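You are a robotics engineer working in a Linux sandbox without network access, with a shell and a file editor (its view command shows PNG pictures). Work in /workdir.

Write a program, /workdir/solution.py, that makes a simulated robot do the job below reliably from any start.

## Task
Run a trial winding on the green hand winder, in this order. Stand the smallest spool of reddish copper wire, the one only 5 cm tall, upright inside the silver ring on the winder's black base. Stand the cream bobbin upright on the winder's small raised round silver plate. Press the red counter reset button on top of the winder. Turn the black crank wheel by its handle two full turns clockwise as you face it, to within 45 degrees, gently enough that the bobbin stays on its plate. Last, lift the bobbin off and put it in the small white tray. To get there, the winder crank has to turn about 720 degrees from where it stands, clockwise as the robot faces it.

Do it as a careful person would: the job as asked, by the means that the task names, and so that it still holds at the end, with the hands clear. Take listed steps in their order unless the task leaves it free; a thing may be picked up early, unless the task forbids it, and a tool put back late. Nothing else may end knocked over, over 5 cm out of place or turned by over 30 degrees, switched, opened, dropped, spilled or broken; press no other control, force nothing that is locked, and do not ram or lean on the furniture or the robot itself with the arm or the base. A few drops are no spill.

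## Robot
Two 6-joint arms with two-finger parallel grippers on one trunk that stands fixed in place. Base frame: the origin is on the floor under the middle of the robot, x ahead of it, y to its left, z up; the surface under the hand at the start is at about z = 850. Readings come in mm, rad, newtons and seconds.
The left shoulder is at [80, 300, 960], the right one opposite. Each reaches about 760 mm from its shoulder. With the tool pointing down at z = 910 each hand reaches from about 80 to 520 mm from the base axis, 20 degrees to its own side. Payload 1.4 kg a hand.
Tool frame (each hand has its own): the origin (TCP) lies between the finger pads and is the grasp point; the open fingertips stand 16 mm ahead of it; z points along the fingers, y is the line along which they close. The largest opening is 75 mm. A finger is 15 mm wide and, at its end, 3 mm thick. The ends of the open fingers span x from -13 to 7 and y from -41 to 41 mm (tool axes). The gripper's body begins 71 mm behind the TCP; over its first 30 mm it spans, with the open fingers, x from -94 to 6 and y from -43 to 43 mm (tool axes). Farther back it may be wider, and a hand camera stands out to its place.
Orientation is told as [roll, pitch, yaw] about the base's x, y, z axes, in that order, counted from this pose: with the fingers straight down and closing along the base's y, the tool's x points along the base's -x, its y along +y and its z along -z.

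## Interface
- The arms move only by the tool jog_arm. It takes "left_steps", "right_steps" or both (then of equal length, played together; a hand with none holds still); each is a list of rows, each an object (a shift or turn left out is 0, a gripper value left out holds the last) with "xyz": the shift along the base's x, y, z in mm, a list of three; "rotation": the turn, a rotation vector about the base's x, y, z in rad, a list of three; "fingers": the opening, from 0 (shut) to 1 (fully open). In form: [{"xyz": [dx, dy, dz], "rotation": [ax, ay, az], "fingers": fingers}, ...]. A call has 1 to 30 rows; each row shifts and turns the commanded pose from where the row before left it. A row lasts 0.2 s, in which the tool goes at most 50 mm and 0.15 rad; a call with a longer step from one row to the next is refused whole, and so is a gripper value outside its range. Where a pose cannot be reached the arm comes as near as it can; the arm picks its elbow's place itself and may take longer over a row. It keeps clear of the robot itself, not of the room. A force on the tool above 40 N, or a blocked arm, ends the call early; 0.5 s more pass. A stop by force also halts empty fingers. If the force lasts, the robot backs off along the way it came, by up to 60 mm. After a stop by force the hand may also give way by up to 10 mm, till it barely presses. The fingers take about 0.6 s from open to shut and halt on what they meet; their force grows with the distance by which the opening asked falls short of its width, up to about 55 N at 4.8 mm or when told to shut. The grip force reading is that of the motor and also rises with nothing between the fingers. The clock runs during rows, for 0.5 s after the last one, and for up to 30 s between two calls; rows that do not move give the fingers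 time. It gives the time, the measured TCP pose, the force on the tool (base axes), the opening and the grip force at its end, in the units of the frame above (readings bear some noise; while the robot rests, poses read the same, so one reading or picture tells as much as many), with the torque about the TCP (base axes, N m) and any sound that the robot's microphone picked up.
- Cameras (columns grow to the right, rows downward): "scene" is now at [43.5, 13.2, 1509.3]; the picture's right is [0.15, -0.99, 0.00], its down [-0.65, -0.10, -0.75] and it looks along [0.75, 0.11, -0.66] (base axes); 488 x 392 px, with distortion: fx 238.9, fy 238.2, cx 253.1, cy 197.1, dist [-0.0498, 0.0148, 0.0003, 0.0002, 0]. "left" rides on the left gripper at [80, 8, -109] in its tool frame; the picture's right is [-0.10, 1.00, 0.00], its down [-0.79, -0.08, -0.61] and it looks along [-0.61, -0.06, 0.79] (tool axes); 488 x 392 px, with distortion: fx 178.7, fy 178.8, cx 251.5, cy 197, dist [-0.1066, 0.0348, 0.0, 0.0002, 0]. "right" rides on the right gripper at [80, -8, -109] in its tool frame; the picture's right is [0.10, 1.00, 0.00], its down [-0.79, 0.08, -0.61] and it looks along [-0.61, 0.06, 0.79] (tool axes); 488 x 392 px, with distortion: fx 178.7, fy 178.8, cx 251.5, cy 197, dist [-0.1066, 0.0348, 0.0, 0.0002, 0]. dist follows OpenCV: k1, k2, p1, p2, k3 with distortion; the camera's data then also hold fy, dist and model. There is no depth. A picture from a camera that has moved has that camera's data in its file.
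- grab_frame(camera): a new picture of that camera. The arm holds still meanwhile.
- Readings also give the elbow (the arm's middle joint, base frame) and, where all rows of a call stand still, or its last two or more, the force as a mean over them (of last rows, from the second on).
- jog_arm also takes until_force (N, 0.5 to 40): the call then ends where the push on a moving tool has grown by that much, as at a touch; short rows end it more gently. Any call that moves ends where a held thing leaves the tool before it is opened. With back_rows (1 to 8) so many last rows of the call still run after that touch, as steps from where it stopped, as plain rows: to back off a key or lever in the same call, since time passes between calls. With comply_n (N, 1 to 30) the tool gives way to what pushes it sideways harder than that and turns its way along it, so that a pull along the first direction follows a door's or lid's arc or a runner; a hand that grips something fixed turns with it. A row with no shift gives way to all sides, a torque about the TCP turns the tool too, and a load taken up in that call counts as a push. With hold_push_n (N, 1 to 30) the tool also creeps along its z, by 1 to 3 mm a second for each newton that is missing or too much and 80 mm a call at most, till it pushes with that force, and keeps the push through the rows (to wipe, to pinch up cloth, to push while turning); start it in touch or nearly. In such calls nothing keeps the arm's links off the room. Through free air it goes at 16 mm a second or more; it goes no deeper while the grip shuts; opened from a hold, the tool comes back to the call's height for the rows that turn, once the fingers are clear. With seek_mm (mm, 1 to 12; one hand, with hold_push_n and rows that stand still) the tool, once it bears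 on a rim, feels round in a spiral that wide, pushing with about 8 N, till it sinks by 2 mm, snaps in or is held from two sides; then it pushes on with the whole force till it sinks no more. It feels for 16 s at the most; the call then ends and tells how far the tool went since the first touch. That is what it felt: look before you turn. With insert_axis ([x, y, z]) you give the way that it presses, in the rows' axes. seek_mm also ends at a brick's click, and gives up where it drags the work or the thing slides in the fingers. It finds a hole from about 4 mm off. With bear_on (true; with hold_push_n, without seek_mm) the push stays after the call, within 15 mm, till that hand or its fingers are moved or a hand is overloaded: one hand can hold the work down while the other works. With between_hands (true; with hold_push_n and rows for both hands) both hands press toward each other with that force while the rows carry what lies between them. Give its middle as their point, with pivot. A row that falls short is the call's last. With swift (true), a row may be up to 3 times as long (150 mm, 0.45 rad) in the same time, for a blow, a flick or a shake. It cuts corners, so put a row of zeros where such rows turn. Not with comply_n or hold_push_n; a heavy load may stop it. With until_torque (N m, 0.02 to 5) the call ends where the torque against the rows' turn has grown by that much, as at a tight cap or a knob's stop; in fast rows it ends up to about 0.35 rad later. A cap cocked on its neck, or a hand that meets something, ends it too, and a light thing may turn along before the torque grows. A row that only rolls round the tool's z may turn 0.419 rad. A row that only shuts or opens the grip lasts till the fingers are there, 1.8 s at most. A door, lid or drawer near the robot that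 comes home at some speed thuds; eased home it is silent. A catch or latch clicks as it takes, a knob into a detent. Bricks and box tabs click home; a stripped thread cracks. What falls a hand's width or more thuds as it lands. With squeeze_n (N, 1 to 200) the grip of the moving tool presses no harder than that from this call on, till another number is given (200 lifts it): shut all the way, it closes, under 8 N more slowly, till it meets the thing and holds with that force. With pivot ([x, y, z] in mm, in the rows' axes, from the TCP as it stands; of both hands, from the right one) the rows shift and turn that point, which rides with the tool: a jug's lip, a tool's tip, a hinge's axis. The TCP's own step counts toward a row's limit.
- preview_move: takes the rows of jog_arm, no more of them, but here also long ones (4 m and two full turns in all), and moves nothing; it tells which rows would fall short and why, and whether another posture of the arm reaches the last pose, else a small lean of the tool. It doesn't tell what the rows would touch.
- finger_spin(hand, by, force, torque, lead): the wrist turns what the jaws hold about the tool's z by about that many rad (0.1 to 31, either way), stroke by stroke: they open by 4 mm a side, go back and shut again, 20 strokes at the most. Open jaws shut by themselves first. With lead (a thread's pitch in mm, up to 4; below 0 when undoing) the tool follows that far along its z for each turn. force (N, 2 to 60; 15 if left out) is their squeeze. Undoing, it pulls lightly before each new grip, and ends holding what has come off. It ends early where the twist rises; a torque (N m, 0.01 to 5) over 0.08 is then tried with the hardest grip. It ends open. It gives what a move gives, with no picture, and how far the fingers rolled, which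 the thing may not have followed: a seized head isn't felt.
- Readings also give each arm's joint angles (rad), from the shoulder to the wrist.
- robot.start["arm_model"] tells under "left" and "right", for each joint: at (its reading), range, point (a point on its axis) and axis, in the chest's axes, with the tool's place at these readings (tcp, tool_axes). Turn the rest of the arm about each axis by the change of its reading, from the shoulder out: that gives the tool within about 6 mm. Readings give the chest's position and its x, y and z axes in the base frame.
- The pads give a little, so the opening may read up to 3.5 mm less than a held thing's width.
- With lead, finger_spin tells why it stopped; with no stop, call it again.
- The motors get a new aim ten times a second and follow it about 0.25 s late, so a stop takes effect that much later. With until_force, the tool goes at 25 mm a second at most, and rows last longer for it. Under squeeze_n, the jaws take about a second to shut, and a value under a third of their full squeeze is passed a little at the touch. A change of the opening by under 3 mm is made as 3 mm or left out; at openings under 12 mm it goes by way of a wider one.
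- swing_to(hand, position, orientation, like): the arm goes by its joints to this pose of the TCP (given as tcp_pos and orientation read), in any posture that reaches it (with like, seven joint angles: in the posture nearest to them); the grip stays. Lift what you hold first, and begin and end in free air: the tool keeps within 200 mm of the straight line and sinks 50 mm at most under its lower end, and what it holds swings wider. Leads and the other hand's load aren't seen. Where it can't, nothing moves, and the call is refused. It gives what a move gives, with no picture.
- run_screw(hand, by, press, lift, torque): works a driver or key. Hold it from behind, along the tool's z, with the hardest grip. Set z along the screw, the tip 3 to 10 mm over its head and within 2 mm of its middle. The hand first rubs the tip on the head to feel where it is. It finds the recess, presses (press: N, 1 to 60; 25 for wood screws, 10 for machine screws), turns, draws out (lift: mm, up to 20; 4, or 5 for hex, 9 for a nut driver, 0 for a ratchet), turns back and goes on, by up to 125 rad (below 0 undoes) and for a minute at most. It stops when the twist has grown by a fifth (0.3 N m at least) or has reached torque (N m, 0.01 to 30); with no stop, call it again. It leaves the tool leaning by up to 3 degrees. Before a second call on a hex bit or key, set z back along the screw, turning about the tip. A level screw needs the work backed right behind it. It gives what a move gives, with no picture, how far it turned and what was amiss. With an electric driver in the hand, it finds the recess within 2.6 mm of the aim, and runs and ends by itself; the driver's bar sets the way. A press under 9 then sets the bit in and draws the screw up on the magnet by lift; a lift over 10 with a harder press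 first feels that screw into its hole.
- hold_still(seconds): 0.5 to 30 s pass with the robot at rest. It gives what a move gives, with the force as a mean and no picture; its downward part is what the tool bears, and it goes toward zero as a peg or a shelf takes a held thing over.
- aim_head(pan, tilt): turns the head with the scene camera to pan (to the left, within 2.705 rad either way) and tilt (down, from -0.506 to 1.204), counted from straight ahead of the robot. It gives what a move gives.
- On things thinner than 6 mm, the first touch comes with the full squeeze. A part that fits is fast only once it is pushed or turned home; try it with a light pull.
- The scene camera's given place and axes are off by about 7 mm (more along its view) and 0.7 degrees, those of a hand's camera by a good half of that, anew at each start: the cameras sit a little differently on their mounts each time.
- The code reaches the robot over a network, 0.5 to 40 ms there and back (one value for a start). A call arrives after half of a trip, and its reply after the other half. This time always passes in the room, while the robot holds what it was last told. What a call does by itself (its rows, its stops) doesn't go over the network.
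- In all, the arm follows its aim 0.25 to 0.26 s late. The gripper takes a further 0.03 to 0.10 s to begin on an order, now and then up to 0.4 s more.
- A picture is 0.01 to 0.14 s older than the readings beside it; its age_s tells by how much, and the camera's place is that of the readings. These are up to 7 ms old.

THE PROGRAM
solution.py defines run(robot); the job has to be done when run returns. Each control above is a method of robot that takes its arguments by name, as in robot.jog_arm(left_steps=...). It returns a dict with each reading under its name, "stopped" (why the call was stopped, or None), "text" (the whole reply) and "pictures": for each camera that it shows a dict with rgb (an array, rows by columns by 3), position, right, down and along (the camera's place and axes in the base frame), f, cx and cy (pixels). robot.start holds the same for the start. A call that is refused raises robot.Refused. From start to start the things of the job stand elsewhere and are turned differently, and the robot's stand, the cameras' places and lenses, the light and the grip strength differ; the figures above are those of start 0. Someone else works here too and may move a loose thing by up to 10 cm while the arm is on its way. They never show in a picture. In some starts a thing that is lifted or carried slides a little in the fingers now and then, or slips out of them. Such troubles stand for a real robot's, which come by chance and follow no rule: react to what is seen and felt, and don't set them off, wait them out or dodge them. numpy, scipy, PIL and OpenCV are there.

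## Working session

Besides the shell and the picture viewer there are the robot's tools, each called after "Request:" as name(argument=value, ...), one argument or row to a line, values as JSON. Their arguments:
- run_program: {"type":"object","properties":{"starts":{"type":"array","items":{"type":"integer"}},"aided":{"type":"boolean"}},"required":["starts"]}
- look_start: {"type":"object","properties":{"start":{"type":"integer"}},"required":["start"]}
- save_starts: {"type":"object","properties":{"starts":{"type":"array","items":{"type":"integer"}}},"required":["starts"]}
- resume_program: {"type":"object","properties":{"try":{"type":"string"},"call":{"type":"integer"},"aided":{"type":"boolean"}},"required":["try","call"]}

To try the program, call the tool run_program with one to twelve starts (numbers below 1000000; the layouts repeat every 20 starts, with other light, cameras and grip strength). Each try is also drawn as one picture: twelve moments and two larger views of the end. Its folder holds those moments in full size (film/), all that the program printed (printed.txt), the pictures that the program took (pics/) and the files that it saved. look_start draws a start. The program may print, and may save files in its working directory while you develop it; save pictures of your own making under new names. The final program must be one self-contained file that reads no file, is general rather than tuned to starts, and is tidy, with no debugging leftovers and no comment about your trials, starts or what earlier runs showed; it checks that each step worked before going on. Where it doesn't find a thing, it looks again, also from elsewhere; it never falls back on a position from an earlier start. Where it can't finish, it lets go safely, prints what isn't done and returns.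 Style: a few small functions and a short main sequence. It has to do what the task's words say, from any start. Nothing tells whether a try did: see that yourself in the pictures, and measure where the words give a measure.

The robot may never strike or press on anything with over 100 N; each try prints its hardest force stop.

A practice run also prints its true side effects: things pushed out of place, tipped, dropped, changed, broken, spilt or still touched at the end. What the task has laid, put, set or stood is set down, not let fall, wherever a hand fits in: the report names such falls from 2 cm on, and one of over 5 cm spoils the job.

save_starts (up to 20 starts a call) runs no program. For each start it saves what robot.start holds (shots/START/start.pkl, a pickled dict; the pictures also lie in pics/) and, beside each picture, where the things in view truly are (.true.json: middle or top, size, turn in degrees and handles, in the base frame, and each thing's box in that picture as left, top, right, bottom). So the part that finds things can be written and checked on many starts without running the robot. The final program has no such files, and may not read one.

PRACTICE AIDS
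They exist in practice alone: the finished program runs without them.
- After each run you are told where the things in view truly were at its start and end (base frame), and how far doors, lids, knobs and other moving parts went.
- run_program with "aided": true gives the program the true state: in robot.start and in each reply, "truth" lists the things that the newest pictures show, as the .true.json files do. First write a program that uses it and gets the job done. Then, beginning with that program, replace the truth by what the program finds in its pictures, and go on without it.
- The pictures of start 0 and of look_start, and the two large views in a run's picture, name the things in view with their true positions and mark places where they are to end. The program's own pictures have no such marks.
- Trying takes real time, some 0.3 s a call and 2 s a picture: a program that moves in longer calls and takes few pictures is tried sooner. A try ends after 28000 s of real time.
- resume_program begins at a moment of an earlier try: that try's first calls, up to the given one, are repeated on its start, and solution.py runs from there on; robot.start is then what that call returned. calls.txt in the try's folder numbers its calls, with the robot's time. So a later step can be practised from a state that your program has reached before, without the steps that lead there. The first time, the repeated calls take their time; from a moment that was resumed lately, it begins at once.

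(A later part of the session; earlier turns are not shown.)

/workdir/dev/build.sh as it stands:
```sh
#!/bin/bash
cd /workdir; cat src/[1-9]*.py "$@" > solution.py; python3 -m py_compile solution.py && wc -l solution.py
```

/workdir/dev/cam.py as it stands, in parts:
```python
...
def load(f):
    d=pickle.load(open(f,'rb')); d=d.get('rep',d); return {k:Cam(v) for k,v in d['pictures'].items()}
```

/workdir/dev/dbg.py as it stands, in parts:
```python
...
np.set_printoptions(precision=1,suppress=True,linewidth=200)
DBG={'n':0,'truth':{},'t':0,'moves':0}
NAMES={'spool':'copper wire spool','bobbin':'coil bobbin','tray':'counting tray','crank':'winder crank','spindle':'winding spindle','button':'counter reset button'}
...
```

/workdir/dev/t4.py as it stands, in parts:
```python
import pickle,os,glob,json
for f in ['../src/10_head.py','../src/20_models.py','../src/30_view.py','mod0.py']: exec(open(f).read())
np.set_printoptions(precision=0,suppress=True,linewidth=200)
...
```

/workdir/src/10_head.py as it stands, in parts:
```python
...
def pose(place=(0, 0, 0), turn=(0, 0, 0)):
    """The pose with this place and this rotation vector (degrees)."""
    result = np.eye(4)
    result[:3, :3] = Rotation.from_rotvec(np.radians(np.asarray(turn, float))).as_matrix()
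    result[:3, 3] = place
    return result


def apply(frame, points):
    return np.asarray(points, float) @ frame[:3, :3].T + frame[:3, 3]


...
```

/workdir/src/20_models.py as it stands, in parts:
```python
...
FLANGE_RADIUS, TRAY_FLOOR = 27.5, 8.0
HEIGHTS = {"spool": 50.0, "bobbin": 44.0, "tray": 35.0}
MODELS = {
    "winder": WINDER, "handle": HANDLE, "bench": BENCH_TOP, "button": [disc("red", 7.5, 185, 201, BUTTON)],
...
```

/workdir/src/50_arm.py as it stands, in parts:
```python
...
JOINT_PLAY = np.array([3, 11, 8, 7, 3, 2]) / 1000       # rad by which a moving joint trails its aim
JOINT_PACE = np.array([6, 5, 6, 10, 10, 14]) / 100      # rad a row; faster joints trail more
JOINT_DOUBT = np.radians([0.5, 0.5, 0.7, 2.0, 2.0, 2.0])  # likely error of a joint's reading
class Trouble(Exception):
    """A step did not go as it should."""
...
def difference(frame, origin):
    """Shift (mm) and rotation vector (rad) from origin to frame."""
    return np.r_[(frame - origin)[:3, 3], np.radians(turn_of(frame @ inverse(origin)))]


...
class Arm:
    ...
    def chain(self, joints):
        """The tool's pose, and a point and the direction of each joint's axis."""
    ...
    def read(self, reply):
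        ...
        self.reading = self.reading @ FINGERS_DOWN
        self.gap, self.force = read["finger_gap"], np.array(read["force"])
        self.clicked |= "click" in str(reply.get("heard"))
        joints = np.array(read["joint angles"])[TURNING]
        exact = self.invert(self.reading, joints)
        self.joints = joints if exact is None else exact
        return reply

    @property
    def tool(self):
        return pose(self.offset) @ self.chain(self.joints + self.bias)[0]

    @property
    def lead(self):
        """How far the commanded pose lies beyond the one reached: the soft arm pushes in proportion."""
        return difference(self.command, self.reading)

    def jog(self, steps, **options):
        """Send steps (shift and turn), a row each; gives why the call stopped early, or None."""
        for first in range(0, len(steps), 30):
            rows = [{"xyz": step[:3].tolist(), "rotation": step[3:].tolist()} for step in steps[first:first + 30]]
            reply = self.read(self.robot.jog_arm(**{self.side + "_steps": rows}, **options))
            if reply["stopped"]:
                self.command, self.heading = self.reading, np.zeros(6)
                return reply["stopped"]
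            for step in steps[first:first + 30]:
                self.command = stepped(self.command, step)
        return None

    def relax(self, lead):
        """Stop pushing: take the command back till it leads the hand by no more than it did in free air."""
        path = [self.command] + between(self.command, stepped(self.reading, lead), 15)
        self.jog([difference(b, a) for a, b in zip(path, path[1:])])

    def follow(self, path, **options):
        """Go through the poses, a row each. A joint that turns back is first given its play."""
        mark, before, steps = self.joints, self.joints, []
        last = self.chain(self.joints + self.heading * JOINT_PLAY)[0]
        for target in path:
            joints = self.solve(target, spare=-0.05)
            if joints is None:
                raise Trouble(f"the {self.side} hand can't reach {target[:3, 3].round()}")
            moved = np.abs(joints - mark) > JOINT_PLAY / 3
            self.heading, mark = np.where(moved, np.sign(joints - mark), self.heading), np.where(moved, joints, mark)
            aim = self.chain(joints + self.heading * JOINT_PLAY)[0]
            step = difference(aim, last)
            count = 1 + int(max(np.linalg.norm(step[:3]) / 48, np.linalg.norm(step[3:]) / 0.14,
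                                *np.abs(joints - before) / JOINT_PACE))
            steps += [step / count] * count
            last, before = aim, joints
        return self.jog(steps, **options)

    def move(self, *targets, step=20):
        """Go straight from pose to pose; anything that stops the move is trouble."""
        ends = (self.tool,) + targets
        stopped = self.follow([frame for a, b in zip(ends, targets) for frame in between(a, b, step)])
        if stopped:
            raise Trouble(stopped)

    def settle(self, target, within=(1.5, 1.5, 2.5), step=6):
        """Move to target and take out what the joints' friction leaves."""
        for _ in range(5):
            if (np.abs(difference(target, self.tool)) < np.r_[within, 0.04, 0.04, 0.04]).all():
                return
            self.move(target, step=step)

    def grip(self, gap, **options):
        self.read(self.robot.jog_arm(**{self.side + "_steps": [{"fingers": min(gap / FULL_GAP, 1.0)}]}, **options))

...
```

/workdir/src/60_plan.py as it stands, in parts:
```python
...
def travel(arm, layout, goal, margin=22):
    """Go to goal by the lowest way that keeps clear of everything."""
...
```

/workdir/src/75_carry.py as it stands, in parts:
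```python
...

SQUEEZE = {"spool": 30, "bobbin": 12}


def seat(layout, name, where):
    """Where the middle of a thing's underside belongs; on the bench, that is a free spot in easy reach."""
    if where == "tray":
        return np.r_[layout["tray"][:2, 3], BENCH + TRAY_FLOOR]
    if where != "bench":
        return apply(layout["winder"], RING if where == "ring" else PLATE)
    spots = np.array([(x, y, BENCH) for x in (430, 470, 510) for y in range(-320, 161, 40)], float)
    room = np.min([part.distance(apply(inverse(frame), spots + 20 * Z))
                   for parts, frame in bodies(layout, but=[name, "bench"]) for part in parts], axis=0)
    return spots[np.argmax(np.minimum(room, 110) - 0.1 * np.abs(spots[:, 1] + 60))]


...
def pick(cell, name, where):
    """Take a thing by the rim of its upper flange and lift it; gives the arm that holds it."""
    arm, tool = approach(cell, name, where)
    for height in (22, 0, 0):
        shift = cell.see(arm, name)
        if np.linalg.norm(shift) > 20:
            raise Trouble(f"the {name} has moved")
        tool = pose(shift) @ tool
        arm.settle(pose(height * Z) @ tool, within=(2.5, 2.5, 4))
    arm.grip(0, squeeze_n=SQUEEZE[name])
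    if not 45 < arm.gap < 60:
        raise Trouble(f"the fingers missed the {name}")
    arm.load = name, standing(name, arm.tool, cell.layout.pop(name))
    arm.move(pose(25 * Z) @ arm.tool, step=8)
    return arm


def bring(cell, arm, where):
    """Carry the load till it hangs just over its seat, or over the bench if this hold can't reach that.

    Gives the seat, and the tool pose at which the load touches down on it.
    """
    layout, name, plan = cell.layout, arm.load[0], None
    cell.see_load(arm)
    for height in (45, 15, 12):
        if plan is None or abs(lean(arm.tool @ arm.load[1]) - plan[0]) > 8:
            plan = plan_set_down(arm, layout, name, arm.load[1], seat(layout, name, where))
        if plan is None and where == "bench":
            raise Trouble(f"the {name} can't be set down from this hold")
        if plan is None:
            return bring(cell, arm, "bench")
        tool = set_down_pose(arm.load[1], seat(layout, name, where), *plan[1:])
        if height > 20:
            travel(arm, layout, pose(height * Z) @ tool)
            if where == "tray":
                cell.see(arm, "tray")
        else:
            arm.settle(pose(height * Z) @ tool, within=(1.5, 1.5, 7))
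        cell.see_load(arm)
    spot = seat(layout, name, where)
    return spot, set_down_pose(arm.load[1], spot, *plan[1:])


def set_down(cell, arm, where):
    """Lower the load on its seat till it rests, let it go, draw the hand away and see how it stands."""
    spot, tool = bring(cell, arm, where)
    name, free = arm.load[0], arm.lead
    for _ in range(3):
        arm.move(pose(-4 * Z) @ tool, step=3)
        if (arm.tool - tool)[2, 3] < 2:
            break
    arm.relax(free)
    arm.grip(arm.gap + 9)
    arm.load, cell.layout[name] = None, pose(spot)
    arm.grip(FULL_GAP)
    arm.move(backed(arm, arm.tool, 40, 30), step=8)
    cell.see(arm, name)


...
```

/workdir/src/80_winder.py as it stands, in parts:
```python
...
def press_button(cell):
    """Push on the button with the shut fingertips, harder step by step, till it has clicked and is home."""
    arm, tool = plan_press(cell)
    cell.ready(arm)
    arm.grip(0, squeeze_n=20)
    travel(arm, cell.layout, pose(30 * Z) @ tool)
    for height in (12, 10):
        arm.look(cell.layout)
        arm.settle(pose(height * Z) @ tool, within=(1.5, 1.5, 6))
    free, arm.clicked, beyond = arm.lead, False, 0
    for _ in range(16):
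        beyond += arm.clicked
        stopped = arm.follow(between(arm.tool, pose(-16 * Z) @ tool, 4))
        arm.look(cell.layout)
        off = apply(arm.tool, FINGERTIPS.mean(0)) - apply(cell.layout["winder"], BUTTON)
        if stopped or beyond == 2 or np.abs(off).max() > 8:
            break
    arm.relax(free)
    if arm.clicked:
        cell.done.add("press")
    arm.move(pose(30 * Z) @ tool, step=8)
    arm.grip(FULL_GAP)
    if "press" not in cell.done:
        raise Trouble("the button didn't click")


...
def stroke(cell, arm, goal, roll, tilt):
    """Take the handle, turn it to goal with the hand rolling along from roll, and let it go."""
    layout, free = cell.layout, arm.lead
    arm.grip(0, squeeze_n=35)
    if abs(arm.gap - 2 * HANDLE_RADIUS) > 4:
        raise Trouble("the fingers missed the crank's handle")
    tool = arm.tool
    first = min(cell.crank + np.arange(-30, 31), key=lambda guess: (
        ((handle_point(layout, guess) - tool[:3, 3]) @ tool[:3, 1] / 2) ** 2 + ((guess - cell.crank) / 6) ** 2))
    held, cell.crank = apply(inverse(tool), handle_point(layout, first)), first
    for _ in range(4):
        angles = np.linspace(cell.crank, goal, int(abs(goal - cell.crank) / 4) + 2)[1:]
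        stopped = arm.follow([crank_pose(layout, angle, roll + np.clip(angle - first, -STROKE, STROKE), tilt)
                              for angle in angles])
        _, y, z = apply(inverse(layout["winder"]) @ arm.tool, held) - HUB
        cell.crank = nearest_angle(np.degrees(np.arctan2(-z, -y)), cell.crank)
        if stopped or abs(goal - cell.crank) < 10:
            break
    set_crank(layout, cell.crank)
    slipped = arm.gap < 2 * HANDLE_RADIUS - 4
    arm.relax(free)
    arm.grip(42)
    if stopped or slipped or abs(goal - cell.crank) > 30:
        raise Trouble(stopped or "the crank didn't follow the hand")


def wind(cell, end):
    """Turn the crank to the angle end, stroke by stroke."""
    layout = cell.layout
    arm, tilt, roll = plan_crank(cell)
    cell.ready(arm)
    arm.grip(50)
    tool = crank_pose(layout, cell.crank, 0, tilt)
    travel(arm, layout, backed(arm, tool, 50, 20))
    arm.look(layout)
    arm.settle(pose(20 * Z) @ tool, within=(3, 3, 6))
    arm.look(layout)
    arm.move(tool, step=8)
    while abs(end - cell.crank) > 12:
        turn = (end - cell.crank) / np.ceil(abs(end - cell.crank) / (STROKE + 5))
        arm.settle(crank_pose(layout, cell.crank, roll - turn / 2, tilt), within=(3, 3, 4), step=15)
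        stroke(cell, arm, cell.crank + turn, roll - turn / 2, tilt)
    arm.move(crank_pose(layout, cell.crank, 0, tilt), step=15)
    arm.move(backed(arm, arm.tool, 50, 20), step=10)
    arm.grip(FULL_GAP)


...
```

Request:
resume_program(
  try="017_start2",
  call=31,
)

```text
start 2: the program ran to its end; ended at 82 s after 18 calls; force stops 0; side effects: spool s1 is still touched; picture: runs/018_start2/film.png
truly, at the start (base frame, mm): copper wire spool middle [527.0, -267.0, 875.0], turned 157.0 degrees; spool stand top [740.0, -135.0, 862.0], turned -90.0 degrees; coil bobbin middle [577.0, 4.0, 872.0], turned 53.0 degrees; winder plate top [730.0, 30.0, 912.0], turned -90.0 degrees; counter reset button middle [700.0, 145.0, 1047.0], slid to -0.0 (shut 0.0, open 4.0); winder crank middle [622.0, 194.0, 945.0], turned to 0.0 degrees (shut 0.0, open 360.0); counting tray middle [406.0, -266.0, 867.0], turned 75.0 degrees; winding card middle [510.0, 510.0, 850.0], its own corners [[400.0, 576.0, 850.0], [410.0, 429.0, 850.0], [620.0, 444.0, 850.0], [610.0, 591.0, 850.0]], 100% lying open; winding spindle middle [730.0, 30.0, 908.0], turned to 0.0 degrees (shut 0.0, open 360.0)
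truly, at the end (base frame, mm): copper wire spool middle [716.0, -140.0, 964.0], turned 166.0 degrees; spool stand top [740.0, -135.0, 862.0], turned -90.0 degrees; coil bobbin middle [577.0, 4.0, 872.0], turned 53.0 degrees; winder plate top [730.0, 30.0, 912.0], turned -90.0 degrees; counter reset button middle [700.0, 145.0, 1047.0], slid to -0.0 (shut 0.0, open 4.0); winder crank middle [622.0, 194.0, 945.0], turned to 0.0 degrees (shut 0.0, open 360.0); counting tray middle [406.0, -266.0, 867.0], turned 75.0 degrees; winding spindle middle [730.0, 30.0, 908.0], turned to 0.0 degrees (shut 0.0, open 360.0); winding card middle [510.0, 510.0, 850.0], its own corners [[400.0, 576.0, 850.0], [410.0, 429.0, 850.0], [620.0, 444.0, 850.0], [610.0, 591.0, 850.0]], 100% lying open; copper wire spool middle [968.0, -399.0, 905.0], turned -96.0 degrees
truly, parts that move: counter reset button slides from 0 (shut) to 4 (open) mm: -0 at the start, -0 to -0 on the way, -0 at the end; winder crank turns from 0 (shut) to 360 (open) degrees: 0 at the start, 0 to 0 on the way, 0 at the end; winding spindle turns from 0 (shut) to 360 (open) degrees: 0 at the start, 0 to 0 on the way, 0 at the end; bobbins drawer slides from 0 (shut) to 390 (open) mm: 0 at the start, 0 to 0 on the way, 0 at the end
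  -6.2] dq [ -0.1  12.9 -21.3   8.5] F [-16.3  -4.1  -9.4] 
rot [0, 0, 0] [0.25, -1, 0] 1 dt 0.7 went [  2.1   0.5 -12.8] dq [ 0.   0.7  1.1 -1.5] F [20.1  5.2 -0.1] 
rot [0, 0, 0] [0.25, -1, 0] 1 dt 0.7 went [0.2 0.4 1.5] dq [ 0.  -1.6  3.6 -3.3] F [15.9  3.8 -0.2] 
rot [0, 0, 0] [0.25, -1, 0] 1 dt 0.8 went [-0.6 -0.7 -3.6] dq [ 0.  -0.7  2.3 -1.8] F [12.6  2.5 -2.4] 
rot [0, 0, 0] [0.25, -1, 0] 1 dt 0.7 went [ 1.1 -0.1 -0.2] dq [ 0.  -0.9  2.7 -2.9] F [12.3  3.3 -1.6] 
rot [0, 0, 0] [0.25, -1, 0] 1 dt 0.7 went [-0.2  0.2 -0.3] dq [ 0.  -1.   2.7 -2.7] F [12.3  2.6 -2.2] 
rot [0, 0, 0] [0.25, -1, 0] 1 dt 0.7 went [-0.8  0.9 -0.8] dq [ 0.1 -0.8  2.2 -2.3] F [ 8.6  1.8 -2. ] 
rot [0, 0, 0] [0.25, -1, 0] 1 dt 0.9 went [ 0.  -0.1 -0.2] dq [ 0.  -0.8  2.3 -2.6] F [16.2  4.5 -1.8] 
rot [0, 0, 0] [0.25, -1, 0] 1 dt 0.7 went [ 0.9 -0.2 -1. ] dq [-0.1 -0.5  1.9 -2.3] F [10.1  2.6 -2.3] 
back [-40, -10, 60] [0, 0, 0] 8 dt 2.6 went [-43.  -10.8  38. ] dq [  0.  -10.2   5.5   9. ] F [-0.7  0.3 -1.7] stopped in row 8 (right hand): the arm was blocked; the comm
time_s: 71.4
left_tcp_pos: [328.8, 489.8, 1019.6]
left_orientation: [0.0, -0.351, 0.611]
left_force: [-0.1, 0.3, 0.0]
left_wrist_torque: [0.0, -0.02, -0.01]
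left_finger_gap: 75.1
left_grasp_force: 0.1
left_joint angles: [-0.616, 0.07, 0.0, 1.595, 1.126, 1.569, -0.005]
left_elbow: [90.9, 322.0, 1223.1]
right_tcp_pos: [673.9, -144.4, 1034.6]
right_orientation: [-0.152, -1.124, 0.419]
right_force: [-0.7, 0.3, -1.7]
right_wrist_torque: [0.05, -0.14, -0.01]
right_finger_gap: 54.5
right_grasp_force: 30.8
right_joint angles: [0.253, 0.663, 0.0, 1.114, 0.236, 1.574, -0.072]
right_elbow: [237.0, -254.0, 1167.9]
right joints allow a turn about the tool's z of: [2.094, -1.92]
chest position: [0.1, -0.1, 960.0]
chest axes: [[1.0, 0.0, -0.0001], [0.0, 1.0, 0.0], [0.0001, 0.0, 1.0]]
head pan, tilt: [-0.101, 0.848]
stops so far: 2
stopped in row 8 (right hand): the arm was blocked; the commanded pose i
fwd [40, 10, -10] [0, 0, 0] 8 dt 2.1 went [ 38.8   7.7 -18.1] dq [ -0.2  13.3 -19.5   6.7] F [-17.4  -3.4  -8.9] 
down [0, 0, -30] [0, 0, 0] 10 dt 3.2 went [ -0.6   1.6 -47.5] dq [ 0.2  1.   7.3 -6.1] F [10.4  1.9 -3.7] 
up [0, 0, 30] [0, 0, 0] 10 dt 3.1 went [ 0.2  0.1 50.9] dq [ 0.  -1.  -8.   6.6] F [-10.7  -2.9  -6.9] 
down [0, 0, -30] [0, 0, 0] 3 dt 1.1 went [ -1.7  -0.8 -55.8] dq [ 0.   1.   8.6 -6.6] F [16.1  4.7 -1.5] 
up [0, 0, 30] [0, 0, 0] 3 dt 1.1 went [ 4.   1.  57.7] dq [ 0.  -0.6 -9.3  6.6] F [-15.7  -3.9  -8.9]
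```

```bash
cd /workdir; grep -E "^(down|back|fwd|rot|up)" runs/018_start2/printed.txt | cut -c1-200
```

```text
down [0, 0, -5] [0, 0, 0] 1 dt 0.7 went [2.2 0.9 1.9] dq [ 0.1  0.1  0.1 -1. ] F [ 3.9  1.  -2. ] 
down [0, 0, -5] [0, 0, 0] 1 dt 1.3 went [-10.6  -3.  -38.9] dq [-0.1  1.1  1.8  3.3] F [ 0.2  0.3 -1.3] stopped in row 1 (right hand): the arm was blocked; the comm
back [-40, -10, 60] [0, 0, 0] 8 dt 2.1 went [-34.6  -8.3  41.9] dq [  0.1 -10.1   7.2   4.1] F [11.3  3.6 -2.4] 
fwd [40, 10, -10] [0, 0, 0] 8 dt 2.1 went [35.   8.  -6.2] dq [ -0.1  12.9 -21.3   8.5] F [-16.3  -4.1  -9.4] 
rot [0, 0, 0] [0.25, -1, 0] 1 dt 0.7 went [  2.1   0.5 -12.8] dq [ 0.   0.7  1.1 -1.5] F [20.1  5.2 -0.1] 
rot [0, 0, 0] [0.25, -1, 0] 1 dt 0.7 went [0.2 0.4 1.5] dq [ 0.  -1.6  3.6 -3.3] F [15.9  3.8 -0.2] 
rot [0, 0, 0] [0.25, -1, 0] 1 dt 0.8 went [-0.6 -0.7 -3.6] dq [ 0.  -0.7  2.3 -1.8] F [12.6  2.5 -2.4] 
rot [0, 0, 0] [0.25, -1, 0] 1 dt 0.7 went [ 1.1 -0.1 -0.2] dq [ 0.  -0.9  2.7 -2.9] F [12.3  3.3 -1.6] 
rot [0, 0, 0] [0.25, -1, 0] 1 dt 0.7 went [-0.2  0.2 -0.3] dq [ 0.  -1.   2.7 -2.7] F [12.3  2.6 -2.2] 
rot [0, 0, 0] [0.25, -1, 0] 1 dt 0.7 went [-0.8  0.9 -0.8] dq [ 0.1 -0.8  2.2 -2.3] F [ 8.6  1.8 -2. ] 
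rot [0, 0, 0] [0.25, -1, 0] 1 dt 0.9 went [ 0.  -0.1 -0.2] dq [ 0.  -0.8  2.3 -2.6] F [16.2  4.5 -1.8] 
rot [0, 0, 0] [0.25, -1, 0] 1 dt 0.7 went [ 0.9 -0.2 -1. ] dq [-0.1 -0.5  1.9 -2.3] F [10.1  2.6 -2.3] 
back [-40, -10, 60] [0, 0, 0] 8 dt 2.6 went [-43.  -10.8  38. ] dq [  0.  -10.2   5.5   9. ] F [-0.7  0.3 -1.7] stopped in row 8 (right hand): the arm was blocked; the comm
fwd [40, 10, -10] [0, 0, 0] 8 dt 2.1 went [ 38.8   7.7 -18.1] dq [ -0.2  13.3 -19.5   6.7] F [-17.4  -3.4  -8.9] 
down [0, 0, -30] [0, 0, 0] 10 dt 3.2 went [ -0.6   1.6 -47.5] dq [ 0.2  1.   7.3 -6.1] F [10.4  1.9 -3.7] 
up [0, 0, 30] [0, 0, 0] 10 dt 3.1 went [ 0.2  0.1 50.9] dq [ 0.  -1.  -8.   6.6] F [-10.7  -2.9  -6.9] 
down [0, 0, -30] [0, 0, 0] 3 dt 1.1 went [ -1.7  -0.8 -55.8] dq [ 0.   1.   8.6 -6.6] F [16.1  4.7 -1.5] 
up [0, 0, 30] [0, 0, 0] 3 dt 1.1 went [ 4.   1.  57.7] dq [ 0.  -0.6 -9.3  6.6] F [-15.7  -3.9  -8.9] 
```

```bash
cd /workdir; python3 - <<'EOF'
import re
def sub(path, old, new):
    s=open(path).read(); assert s.count(old)==1,(path,old,s.count(old)); open(path,'w').write(s.replace(old,new))
p='src/50_arm.py'
sub(p,'''JOINT_PACE =''','''JOINT_GIVE = np.array([0, 9, 18, 72, 72, 72]) / 1e6     # rad by which a joint yields to 1 N mm
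JOINT_PACE =''')
sub(p,'''    def jog(self, steps, **options):''','''    @property
    def weight(self):
        return WEIGHTS[self.load[0]] if self.load else 0.0

    def bearing_up(self, joints):
        """The joint angles to command so that the load's weight pulls the arm down to the given ones."""
        tool, points, axes = self.chain(joints)
        return joints + JOINT_GIVE * (np.cross(tool[:3, 3] - points, self.weight * Z) * axes).sum(1)

    @property
    def sag(self):
        """The lead that it takes to carry the load."""
        return difference(self.chain(self.bearing_up(self.joints))[0], self.reading)

    def jog(self, steps, **options):''')
sub(p,'''last = self.chain(self.joints + self.heading * JOINT_PLAY)[0]''','''last = self.chain(self.bearing_up(self.joints) + self.heading * JOINT_PLAY)[0]''')
sub(p,'''aim = self.chain(joints + self.heading * JOINT_PLAY)[0]''','''aim = self.chain(self.bearing_up(joints) + self.heading * JOINT_PLAY)[0]''')
sub(p,'''        """Go straight from pose to pose; anything that stops the move is trouble."""''','''        """Go straight from pose to pose. A stop is trouble, unless a load's sag was taken for a block at the end."""''')
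sub(p,'''        if stopped:
            raise Trouble(stopped)

    def settle(self, target, within=(1.5, 1.5, 2.5), step=6):
        """Move to target and take out what the joints' friction leaves."""
        for _ in range(5):
            if (np.abs(difference(target, self.tool)) < np.r_[within, 0.04, 0.04, 0.04]).all():
                return
''','''        short = np.linalg.norm((targets[-1] - self.tool)[:3, 3])
        if stopped and not ("blocked" in stopped and short < 2 * self.sag[2]):
            raise Trouble(stopped)

    def settle(self, target, across, up, step=6):
        """Move to target, and take out what the joints' friction leaves till the hand is within so many mm."""
        for _ in range(5):
            if (np.abs(difference(target, self.tool)) < [across, across, up] + [0.025 + across / 100] * 3).all():
                return
''')
sub('src/20_models.py','''MODELS = {''','''WEIGHTS = {"spool": 5.0, "bobbin": 0.0}     # N, as far as the arm feels them
MODELS = {''')
p='src/75_carry.py'
sub(p,'''SQUEEZE = {"spool": 30, "bobbin": 12}
''','''SQUEEZE = {"spool": 30, "bobbin": 12}
SLACK = {"ring": 9, "plate": 1.5, "tray": 5, "bench": 9}    # mm by which a load may be off as it goes down
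''')
sub(p,'''np.r_[layout["tray"][:2, 3], BENCH + TRAY_FLOOR]''','''apply(layout["tray"], TRAY_FLOOR * Z)''')
sub(p,'''arm.settle(pose(height * Z) @ tool, within=(2.5, 2.5, 4))''','''arm.settle(pose(height * Z) @ tool, 2.5, 4)''')
sub(p,'''    arm.move(pose(25 * Z) @ arm.tool, step=8)
''','''    tool = arm.tool
    arm.jog([arm.sag / 4] * 4)
    arm.settle(pose(35 * Z) @ tool, 15, 15, step=8)
''')
sub(p,'''travel(arm, layout, pose(height * Z) @ tool)''','''travel(arm, layout, pose(height * Z) @ tool, margin=40)''')
sub(p,'''arm.settle(pose(height * Z) @ tool, within=(1.5, 1.5, 7))''','''arm.settle(pose(height * Z) @ tool, SLACK[where], 5 + 1.5 * SLACK[where])''')
sub(p,'''    arm.relax(free)
    arm.grip(arm.gap + 9)''','''    arm.relax(free - arm.sag / 2)
    arm.grip(arm.gap + 9)''')
p='src/80_winder.py'
sub(p,'within=(1.5, 1.5, 6)','1.5, 6'); sub(p,'within=(3, 3, 6)','3, 6'); sub(p,'within=(3, 3, 4)','3, 4')
EOF
grep -n "within=" src/*.py; sed -i "s/DBG={'n':0,'truth':{},'t':0,'moves':0}/DBG={'n':0,'truth':{},'t':0,'moves':1}/" dev/dbg.py; dev/build.sh dev/dbg.py; nproc
```

```text
src/70_cell.py:72:    def locate(self, view, name, within=np.inf):
1439 solution.py
2
```

Request:
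run_program(
  starts=[2,4,6,7,8,9],
  aided=true,
)

```text
start 2: the program ran to its end; ended at 438 s after 254 calls; force stops 0; side effects: none; picture: runs/019_start2/film.png
truly, at the start (base frame, mm): copper wire spool middle [527.0, -267.0, 875.0], turned 157.0 degrees; spool stand top [740.0, -135.0, 862.0], turned -90.0 degrees; coil bobbin middle [577.0, 4.0, 872.0], turned 53.0 degrees; winder plate top [730.0, 30.0, 912.0], turned -90.0 degrees; counter reset button middle [700.0, 145.0, 1047.0], slid to -0.0 (shut 0.0, open 4.0); winder crank middle [622.0, 194.0, 945.0], turned to 0.0 degrees (shut 0.0, open 360.0); counting tray middle [406.0, -266.0, 867.0], turned 75.0 degrees; winding card middle [510.0, 510.0, 850.0], its own corners [[400.0, 576.0, 850.0], [410.0, 429.0, 850.0], [620.0, 444.0, 850.0], [610.0, 591.0, 850.0]], 100% lying open; winding spindle middle [730.0, 30.0, 908.0], turned to 0.0 degrees (shut 0.0, open 360.0)
truly, at the end (base frame, mm): copper wire spool middle [748.0, -133.0, 887.0], turned 118.0 degrees; spool stand top [740.0, -135.0, 862.0], turned -90.0 degrees; coil bobbin middle [416.0, -273.0, 877.0], turned -66.0 degrees; winder plate top [730.0, 30.0, 912.0], turned -160.0 degrees; winder crank middle [622.0, 194.0, 946.0], turned to 711.2 degrees (shut 0.0, open 360.0); counting tray middle [406.0, -266.0, 867.0], turned 75.0 degrees; winding card middle [510.0, 510.0, 850.0], its own corners [[400.0, 576.0, 850.0], [410.0, 429.0, 850.0], [620.0, 444.0, 850.0], [610.0, 591.0, 850.0]], 100% lying open; damp stator middle [550.0, -745.0, 886.0], turned -90.0 degrees; bobbins drawer middle [549.0, -650.0, 708.0], slid to 0.0 (shut 0.0, open 390.0)
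truly, parts that move: counter reset button slides from 0 (shut) to 4 (open) mm: -0 at the start, -0 to 3.5 on the way, -0 at the end; winder crank turns from 0 (shut) to 360 (open) degrees: 0 at the start, 0 to 711.2 on the way, 711.2 at the end; winding spindle turns from 0 (shut) to 360 (open) degrees: 0 at the start, 0 to 5689.7 on the way, 5689.7 at the end; bobbins drawer slides from 0 (shut) to 390 (open) mm: 0 at the start, 0 to 0 on the way, 0 at the end

start 4: the program ran to its end; ended at 437 s after 257 calls; force stops 0; side effects: none; picture: runs/019_start4/film.png
truly, at the start (base frame, mm): copper wire spool middle [521.0, -249.0, 875.0], turned 105.0 degrees; spool stand top [690.0, -185.0, 862.0], turned -90.0 degrees; coil bobbin middle [514.0, -95.0, 872.0], turned -109.0 degrees; winder plate top [680.0, -20.0, 912.0], turned -90.0 degrees; counter reset button middle [650.0, 95.0, 1047.0], slid to -0.0 (shut 0.0, open 4.0); winder crank middle [572.0, 144.0, 945.0], turned to 0.0 degrees (shut 0.0, open 360.0); counting tray middle [361.0, -159.0, 867.0], turned -91.0 degrees; winding card middle [460.0, 460.0, 850.0], its own corners [[350.0, 526.0, 850.0], [360.0, 379.0, 850.0], [570.0, 394.0, 850.0], [560.0, 541.0, 850.0]], 100% lying open; winding spindle middle [680.0, -20.0, 908.0], turned to 0.0 degrees (shut 0.0, open 360.0)
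truly, at the end (base frame, mm): copper wire spool middle [690.0, -184.0, 887.0], turned 110.0 degrees; spool stand top [690.0, -185.0, 862.0], turned -90.0 degrees; coil bobbin middle [361.0, -162.0, 877.0], turned 155.0 degrees; winder plate top [680.0, -20.0, 912.0], turned -104.0 degrees; counter reset button middle [650.0, 95.0, 1047.0], slid to -0.0 (shut 0.0, open 4.0); winder crank middle [572.0, 144.0, 945.0], turned to 718.3 degrees (shut 0.0, open 360.0); counting tray middle [361.0, -159.0, 867.0], turned -91.0 degrees; winding card middle [460.0, 460.0, 850.0], its own corners [[350.0, 526.0, 850.0], [360.0, 379.0, 850.0], [570.0, 394.0, 850.0], [560.0, 541.0, 850.0]], 100% lying open; damp stator middle [465.0, -750.0, 886.0], turned -90.0 degrees; bobbins drawer middle [499.0, -700.0, 708.0], slid to 0.0 (shut 0.0, open 390.0); stator middle [465.0, -900.0, 886.0], turned -90.0 degrees
truly, parts that move: counter reset button slides from 0 (shut) to 4 (open) mm: -0 at the start, -0 to 3.5 on the way, -0 at the end; winder crank turns from 0 (shut) to 360 (open) degrees: 0 at the start, 0 to 718.3 on the way, 718.3 at the end; winding spindle turns from 0 (shut) to 360 (open) degrees: 0 at the start, -0.3 to 5746.3 on the way, 5746.2 at the end; bobbins drawer slides from 0 (shut) to 390 (open) mm: 0 at the start, 0 to 0 on the way, 0 at the end

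start 6: the program ran to its end; ended at 437 s after 262 calls; force stops 0; side effects: none; picture: runs/019_start6/film.png
truly, at the start (base frame, mm): copper wire spool middle [538.0, -212.0, 875.0], turned -108.0 degrees; spool stand top [690.0, -185.0, 862.0], turned -90.0 degrees; coil bobbin middle [419.0, 84.0, 872.0], turned 72.0 degrees; winder plate top [680.0, -20.0, 912.0], turned -90.0 degrees; counter reset button middle [650.0, 95.0, 1047.0], slid to -0.0 (shut 0.0, open 4.0); winder crank middle [572.0, 144.0, 945.0], turned to 0.0 degrees (shut 0.0, open 360.0); counting tray middle [374.0, -62.0, 867.0], turned 110.0 degrees; winding card middle [460.0, 460.0, 850.0], its own corners [[350.0, 526.0, 850.0], [360.0, 379.0, 850.0], [570.0, 394.0, 850.0], [560.0, 541.0, 850.0]], 100% lying open; damp stator middle [500.0, -649.0, 886.0], turned -90.0 degrees; winding spindle middle [680.0, -20.0, 908.0], turned to 0.0 degrees (shut 0.0, open 360.0); bobbins drawer middle [499.0, -700.0, 708.0], slid to 0.0 (shut 0.0, open 390.0)
truly, at the end (base frame, mm): copper wire spool middle [691.0, -185.0, 887.0], turned -111.0 degrees; spool stand top [690.0, -185.0, 862.0], turned -90.0 degrees; coil bobbin middle [370.0, -63.0, 877.0], turned 20.0 degrees; winder plate top [680.0, -20.0, 912.0], turned -119.0 degrees; counter reset button middle [650.0, 95.0, 1047.0], slid to -0.0 (shut 0.0, open 4.0); winder crank middle [572.0, 144.0, 945.0], turned to 716.4 degrees (shut 0.0, open 360.0); counting tray middle [374.0, -62.0, 867.0], turned 110.0 degrees; winding card middle [460.0, 460.0, 850.0], its own corners [[350.0, 526.0, 850.0], [360.0, 379.0, 850.0], [570.0, 394.0, 850.0], [560.0, 541.0, 850.0]], 100% lying open; damp stator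 middle [500.0, -649.0, 886.0], turned -90.0 degrees; stator middle [500.0, -799.0, 886.0], turned -90.0 degrees; bobbins drawer middle [499.0, -700.0, 708.0], slid to 0.0 (shut 0.0, open 390.0)
truly, parts that move: counter reset button slides from 0 (shut) to 4 (open) mm: -0 at the start, -0 to 3.5 on the way, -0 at the end; winder crank turns from 0 (shut) to 360 (open) degrees: 0 at the start, 0 to 716.4 on the way, 716.4 at the end; winding spindle turns from 0 (shut) to 360 (open) degrees: 0 at the start, 0 to 5731.5 on the way, 5730.9 at the end; bobbins drawer slides from 0 (shut) to 390 (open) mm: 0 at the start, 0 to 0 on the way, 0 at the end

start 7: the program ran to its end; ended at 539 s after 307 calls; force stops 0; side effects: none; picture: runs/019_start7/film.png
truly, at the start (base frame, mm): copper wire spool middle [496.0, -293.0, 875.0], turned 5.0 degrees; spool stand top [690.0, -135.0, 862.0], turned -90.0 degrees; coil bobbin middle [464.0, -22.0, 872.0], turned 87.0 degrees; winder plate top [680.0, 30.0, 912.0], turned -90.0 degrees; winder crank middle [572.0, 194.0, 945.0], turned to 0.0 degrees (shut 0.0, open 360.0); counting tray middle [387.0, -174.0, 867.0], turned 87.0 degrees; winding card middle [460.0, 510.0, 850.0], its own corners [[350.0, 576.0, 850.0], [360.0, 429.0, 850.0], [570.0, 444.0, 850.0], [560.0, 591.0, 850.0]], 100% lying open; bobbins drawer middle [499.0, -650.0, 708.0], slid to 0.0 (shut 0.0, open 390.0); damp stator middle [500.0, -752.0, 886.0], turned -90.0 degrees; wedges drawer middle [499.0, -650.0, 573.0], slid to 0.0 (shut 0.0, open 390.0); winding spindle middle [680.0, 30.0, 908.0], turned to 0.0 degrees (shut 0.0, open 360.0); stator middle [500.0, -902.0, 886.0], turned -90.0 degrees
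truly, at the end (base frame, mm): copper wire spool middle [693.0, -134.0, 887.0], turned 6.0 degrees; spool stand top [690.0, -135.0, 862.0], turned -90.0 degrees; coil bobbin middle [391.0, -179.0, 877.0], turned 43.0 degrees; winder plate top [680.0, 30.0, 912.0], turned -114.0 degrees; winder crank middle [572.0, 194.0, 945.0], turned to 716.9 degrees (shut 0.0, open 360.0); counting tray middle [387.0, -174.0, 867.0], turned 87.0 degrees; winding card middle [460.0, 510.0, 850.0], its own corners [[350.0, 576.0, 850.0], [360.0, 429.0, 850.0], [570.0, 444.0, 850.0], [560.0, 591.0, 850.0]], 100% lying open; damp stator middle [500.0, -752.0, 886.0], turned -90.0 degrees; bobbins drawer middle [499.0, -650.0, 708.0], slid to 0.0 (shut 0.0, open 390.0)
truly, parts that move: winder crank turns from 0 (shut) to 360 (open) degrees: 0 at the start, 0 to 716.9 on the way, 716.9 at the end; bobbins drawer slides from 0 (shut) to 390 (open) mm: 0 at the start, 0 to 0 on the way, 0 at the end; wedges drawer slides from 0 (shut) to 390 (open) mm: 0 at the start, 0 to 0 on the way, 0 at the end; winding spindle turns from 0 (shut) to 360 (open) degrees: 0 at the start, -0.1 to 5735.6 on the way, 5735.6 at the end; counter reset button slides from 0 (shut) to 4 (open) mm: -0 at the start, -0 to 3.5 on the way, -0 at the end
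Trouble: stopped in row 5 (right hand): the held thing left the tool; the commanded pose is now the measured one
Trouble: the button didn't click

start 8: the program ran to its end; ended at 444 s after 259 calls; force stops 0; side effects: none; picture: runs/019_start8/film.png
truly, at the start (base frame, mm): copper wire spool middle [591.0, -224.0, 875.0], turned 49.0 degrees; spool stand top [740.0, -185.0, 862.0], turned -90.0 degrees; coil bobbin middle [556.0, 46.0, 872.0], turned 24.0 degrees; winder plate top [730.0, -20.0, 912.0], turned -90.0 degrees; counter reset button middle [700.0, 95.0, 1047.0], slid to -0.0 (shut 0.0, open 4.0); winder crank middle [622.0, 144.0, 945.0], turned to 0.0 degrees (shut 0.0, open 360.0); counting tray middle [426.0, -196.0, 867.0], turned -113.0 degrees; winding card middle [510.0, 460.0, 850.0], its own corners [[400.0, 526.0, 850.0], [410.0, 379.0, 850.0], [620.0, 394.0, 850.0], [610.0, 541.0, 850.0]], 100% lying open
truly, at the end (base frame, mm): copper wire spool middle [742.0, -185.0, 887.0], turned 26.0 degrees; spool stand top [740.0, -185.0, 862.0], turned -90.0 degrees; coil bobbin middle [437.0, -201.0, 877.0], turned -52.0 degrees; winder plate top [730.0, -20.0, 912.0], turned -104.0 degrees; counter reset button middle [700.0, 95.0, 1047.0], slid to -0.0 (shut 0.0, open 4.0); winder crank middle [622.0, 144.0, 945.0], turned to 718.2 degrees (shut 0.0, open 360.0); counting tray middle [426.0, -196.0, 867.0], turned -114.0 degrees; winding card middle [510.0, 460.0, 850.0], its own corners [[400.0, 526.0, 850.0], [410.0, 379.0, 850.0], [620.0, 394.0, 850.0], [610.0, 541.0, 850.0]], 100% lying open; damp stator middle [550.0, -681.0, 886.0], turned -90.0 degrees; stator middle [550.0, -831.0, 886.0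], turned -90.0 degrees; bobbins drawer middle [549.0, -700.0, 708.0], slid to 0.0 (shut 0.0, open 390.0)
truly, parts that move: counter reset button slides from 0 (shut) to 4 (open) mm: -0 at the start, -0 to 3.5 on the way, -0 at the end; winder crank turns from 0 (shut) to 360 (open) degrees: 0 at the start, 0 to 718.2 on the way, 718.2 at the end; bobbins drawer slides from 0 (shut) to 390 (open) mm: 0 at the start, 0 to 0 on the way, 0 at the end; winding spindle turns from 0 (shut) to 360 (open) degrees: 0 at the start, 0 to 5745.6 on the way, 5745.5 at the end

start 9: the program ran to its end; ended at 457 s after 260 calls; force stops 0; side effects: none; picture: runs/019_start9/film.png
truly, at the start (base frame, mm): copper wire spool middle [451.0, -171.0, 875.0], turned 79.0 degrees; spool stand top [740.0, -185.0, 862.0], turned -90.0 degrees; coil bobbin middle [451.0, -88.0, 872.0], turned 148.0 degrees; winder plate top [730.0, -20.0, 912.0], turned -90.0 degrees; winder crank middle [622.0, 144.0, 945.0], turned to 0.0 degrees (shut 0.0, open 360.0); counting tray middle [446.0, 55.0, 867.0], turned 101.0 degrees; winding card middle [510.0, 460.0, 850.0], its own corners [[400.0, 526.0, 850.0], [410.0, 379.0, 850.0], [620.0, 394.0, 850.0], [610.0, 541.0, 850.0]], 100% lying open; damp stator middle [550.0, -663.0, 886.0], turned -90.0 degrees; winding spindle middle [730.0, -20.0, 908.0], turned to 0.0 degrees (shut 0.0, open 360.0)
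truly, at the end (base frame, mm): copper wire spool middle [736.0, -185.0, 887.0], turned 34.0 degrees; spool stand top [740.0, -185.0, 862.0], turned -90.0 degrees; coil bobbin middle [447.0, 55.0, 877.0], turned 119.0 degrees; winder plate top [730.0, -20.0, 912.0], turned -139.0 degrees; winder crank middle [622.0, 144.0, 946.0], turned to 713.9 degrees (shut 0.0, open 360.0); counting tray middle [446.0, 55.0, 867.0], turned 101.0 degrees; winding card middle [510.0, 460.0, 850.0], its own corners [[400.0, 526.0, 850.0], [410.0, 379.0, 850.0], [620.0, 394.0, 850.0], [610.0, 541.0, 850.0]], 100% lying open; damp stator middle [550.0, -663.0, 886.0], turned -90.0 degrees; stator middle [550.0, -813.0, 886.0], turned -90.0 degrees; bobbins drawer middle [549.0, -700.0, 708.0], slid to 0.0 (shut 0.0, open 390.0)
truly, parts that move: winder crank turns from 0 (shut) to 360 (open) degrees: 0 at the start, 0 to 713.9 on the way, 713.9 at the end; winding spindle turns from 0 (shut) to 360 (open) degrees: 0 at the start, 0 to 5711.5 on the way, 5711.5 at the end; bobbins drawer slides from 0 (shut) to 390 (open) mm: 0 at the start, 0 to 0 on the way, 0 at the end; counter reset button slides from 0 (shut) to 4 (open) mm: -0 at the start, -0 to -0 on the way, -0 at the end
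```

```bash
cd /workdir; grep -n "STOP\|!!\|SOUND" runs/019*/log.txt | cut -c1-200; sed -n '/== pick spool/,/== deliver bobbin plate/p' runs/019_start2/log.txt | cut -c1-200
```

```text
runs/019_start2/log.txt:33:[32 61s] STOP stopped in row 30 (right hand): the arm was blocked; the commanded pose is now the measured one
runs/019_start2/log.txt:88:[101 151s] SOUND heard: click 'click'
runs/019_start4/log.txt:91:[107 151s] SOUND heard: click 'click'
runs/019_start4/log.txt:93:[110 153s] SOUND heard: click 'click'
runs/019_start6/log.txt:88:[103 151s] SOUND heard: click 'click'
runs/019_start7/log.txt:28:[28 47s] STOP stopped in row 5 (right hand): the held thing left the tool; the commanded pose is now the measured one
runs/019_start7/log.txt:29:[28 47s] !! Trouble: stopped in row 5 (right hand): the held thing left the tool; the commanded pose is now the measured one
runs/019_start7/log.txt:110:[125 187s] !! Trouble: the button didn't click
runs/019_start7/log.txt:128:[148 223s] SOUND heard: click 'click'
runs/019_start8/log.txt:90:[106 158s] SOUND heard: click 'click'
runs/019_start9/log.txt:87:[104 164s] SOUND heard: click 'click'
[5 12s] == pick spool ring
[7 25s]   move right [ 457.5  -21.5 1075. ] err [ 0.5  0.3 -1. ] F [-0.7 -1.8  0.4] el 1.60
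[9 26s] mount right True [-0.7  0.  11.1]
[11 27s] look right 0.37 tool [ 465.5  -20.2 1046.6] [25.4 53.2  2.1] corr [  7.5   1.  -27.4] [-0.6  4.8 -1.9]
[13 29s] look right 0.56 tool [ 466.8  -19.  1048.4] [25.3 52.8  2.2] corr [1.3 1.3 1.8] [-0.1  0.5 -0.1]
[14 37s]   move right [ 487.  -259.   950.9] err [-1.1  0.7  1. ] F [-3.4  2.1 -1.3] el 2.00
[17 39s] head (-0.1, 0.85) True
[17 39s]    locate bobbin True [585.7  19.6 872. ] lean 0 err [ 0.9 -1.9  0. ] tilt 0 (n17)
[17 39s]    locate tray True [ 412.6 -252.3  867.6] lean 0 err [ 1.  -5.2  0.6] tilt 0 (n17)
[19 41s] look right 0.52 tool [ 488.4 -257.   956.1] [53.6 61.8  1. ] corr [2.4 1.4 4.2] [ 1.1  0.2 -0.2]
[19 41s]    see spool 0.74 217 shift [-2.4 -3.9 -2. ] lean 1.2 err [-0.6 -6.1 -1.9] tilt 0 (n19)
[20 43s]   move right [ 529.4 -258.6  916. ] err [-1.2  1.1  0.9] F [-6.   1.7  0. ] el 1.91
[22 44s] look right 0.52 tool [ 530.8 -256.5  919.3] [53.7 61.2  0.2] corr [2.6 1.  2.4] [-0.1  0.1 -0.4]
[22 44s]    see spool 0.66 290 shift [2.1 4.5 1.2] lean 2.8 err [ 1.5 -1.5 -0.8] tilt 0 (n22)
[23 46s]   move right [ 531.6 -254.1  895.1] err [ 1.1 -2.   2. ] F [-1.  -1.   1.4] el 1.95
[25 47s] look right 0.66 tool [ 531.5 -255.1  897.4] [53.7 61.1  0.6] corr [-1.2  1.   0.2] [ 0.6  0.6 -0.1]
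[25 47s]    see spool 0.66 357 shift [-0.9  2.7 -0.3] lean 1.3 err [ 0.6  1.2 -1. ] tilt 0 (n25)
[26 48s]   move right [ 530.7 -251.4  894.8] err [-1.1 -0.3 -2.8] F [ 1.3 -0.6  0.5] el 1.97
[29 52s]   move right [ 530.3 -251.4  926.1] err [ 3.  -1.2  2.8] F [-0.1  0.5 -7.9] el 1.89
[29 52s] == set_down right ring
[31 54s] look right 0.60 tool [ 529.7 -254.1  927.3] [54.  60.5 -0.2] corr [-3.6 -1.5 -1.6] [-0.2  0.3 -0. ]
[31 54s]    load spool 0.76 327 gap 54.5 top in tool [-6.7  0.2  1.2] lean 0.3 err [-2.7 -2.4  0. ] tilt 0 (n31)
[32 61s] STOP stopped in row 30 (right hand): the arm was blocked; the commanded pose is now the measured one
[32 61s]   move right [ 742.7 -120.5  949.5] err [-12.6  -2.9  -5.7] F [ 1.5 -0.1 -1.6] el 0.73
[34 62s] look right 0.61 tool [ 726.7 -123.4  941.3] [15.  55.4 -1.2] corr [-3.4 -0.1 -2.4] [-1.7  0.7  0.2]
[34 62s]    load spool 0.76 290 gap 54.5 top in tool [-6.9  0.2  2.1] lean 6.3 err [ 2.1 -0.  -0.5] tilt 5 (n34)
[35 64s]   move right [ 742.6 -120.3  920. ] err [ -2.2   0.3 -13.2] F [-1.2 -0.2 -1.9] el 0.84
[37 65s] look right 0.54 tool [ 741.2 -117.8  906.9] [15.3 58.9 -0.4] corr [0.8 2.2 0.1] [-0.1  0.   0.1]
[37 65s]    load spool 0.76 165 gap 54.5 top in tool [-4.9  0.3 -0. ] lean 2.8 err [-1.1 -0.5 -1.4] tilt 1 (n37)
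[39 66s] look right 0.54 tool [ 741.7 -118.1  906.7] [15.4 59.  -0.4] corr [ 0.4 -0.3 -0.2] [ 0.  -0.   0.1]
[39 66s]    load spool 0.75 167 gap 54.5 top in tool [-4.9  0.2 -0.2] lean 2.5 err [-0.8 -0.8 -0.5] tilt 1 (n39)
[40 67s]   move right [ 745.3 -119.5  901.6] err [5.1 0.8 3.5] F [ 8.9  2.7 -1.5] el 0.88
[44 72s]   move right [ 726.1 -125.6  949.5] err [1.1 1.  6.6] F [10.1  3.6  0.5] el 1.07
[46 73s] look right 0.65 tool [ 729.1 -124.3  957. ] [14.6 64.3  0.5] corr [1.8 0.4 0.9] [ 0.1 -0.2 -0.2]
[46 73s]    see spool 0.66 215 shift [5.1 1.  0.2] lean 0.9 err [-2.9 -1.   0.2] tilt 0 (n46)
[46 73s] == deliver bobbin plate
```

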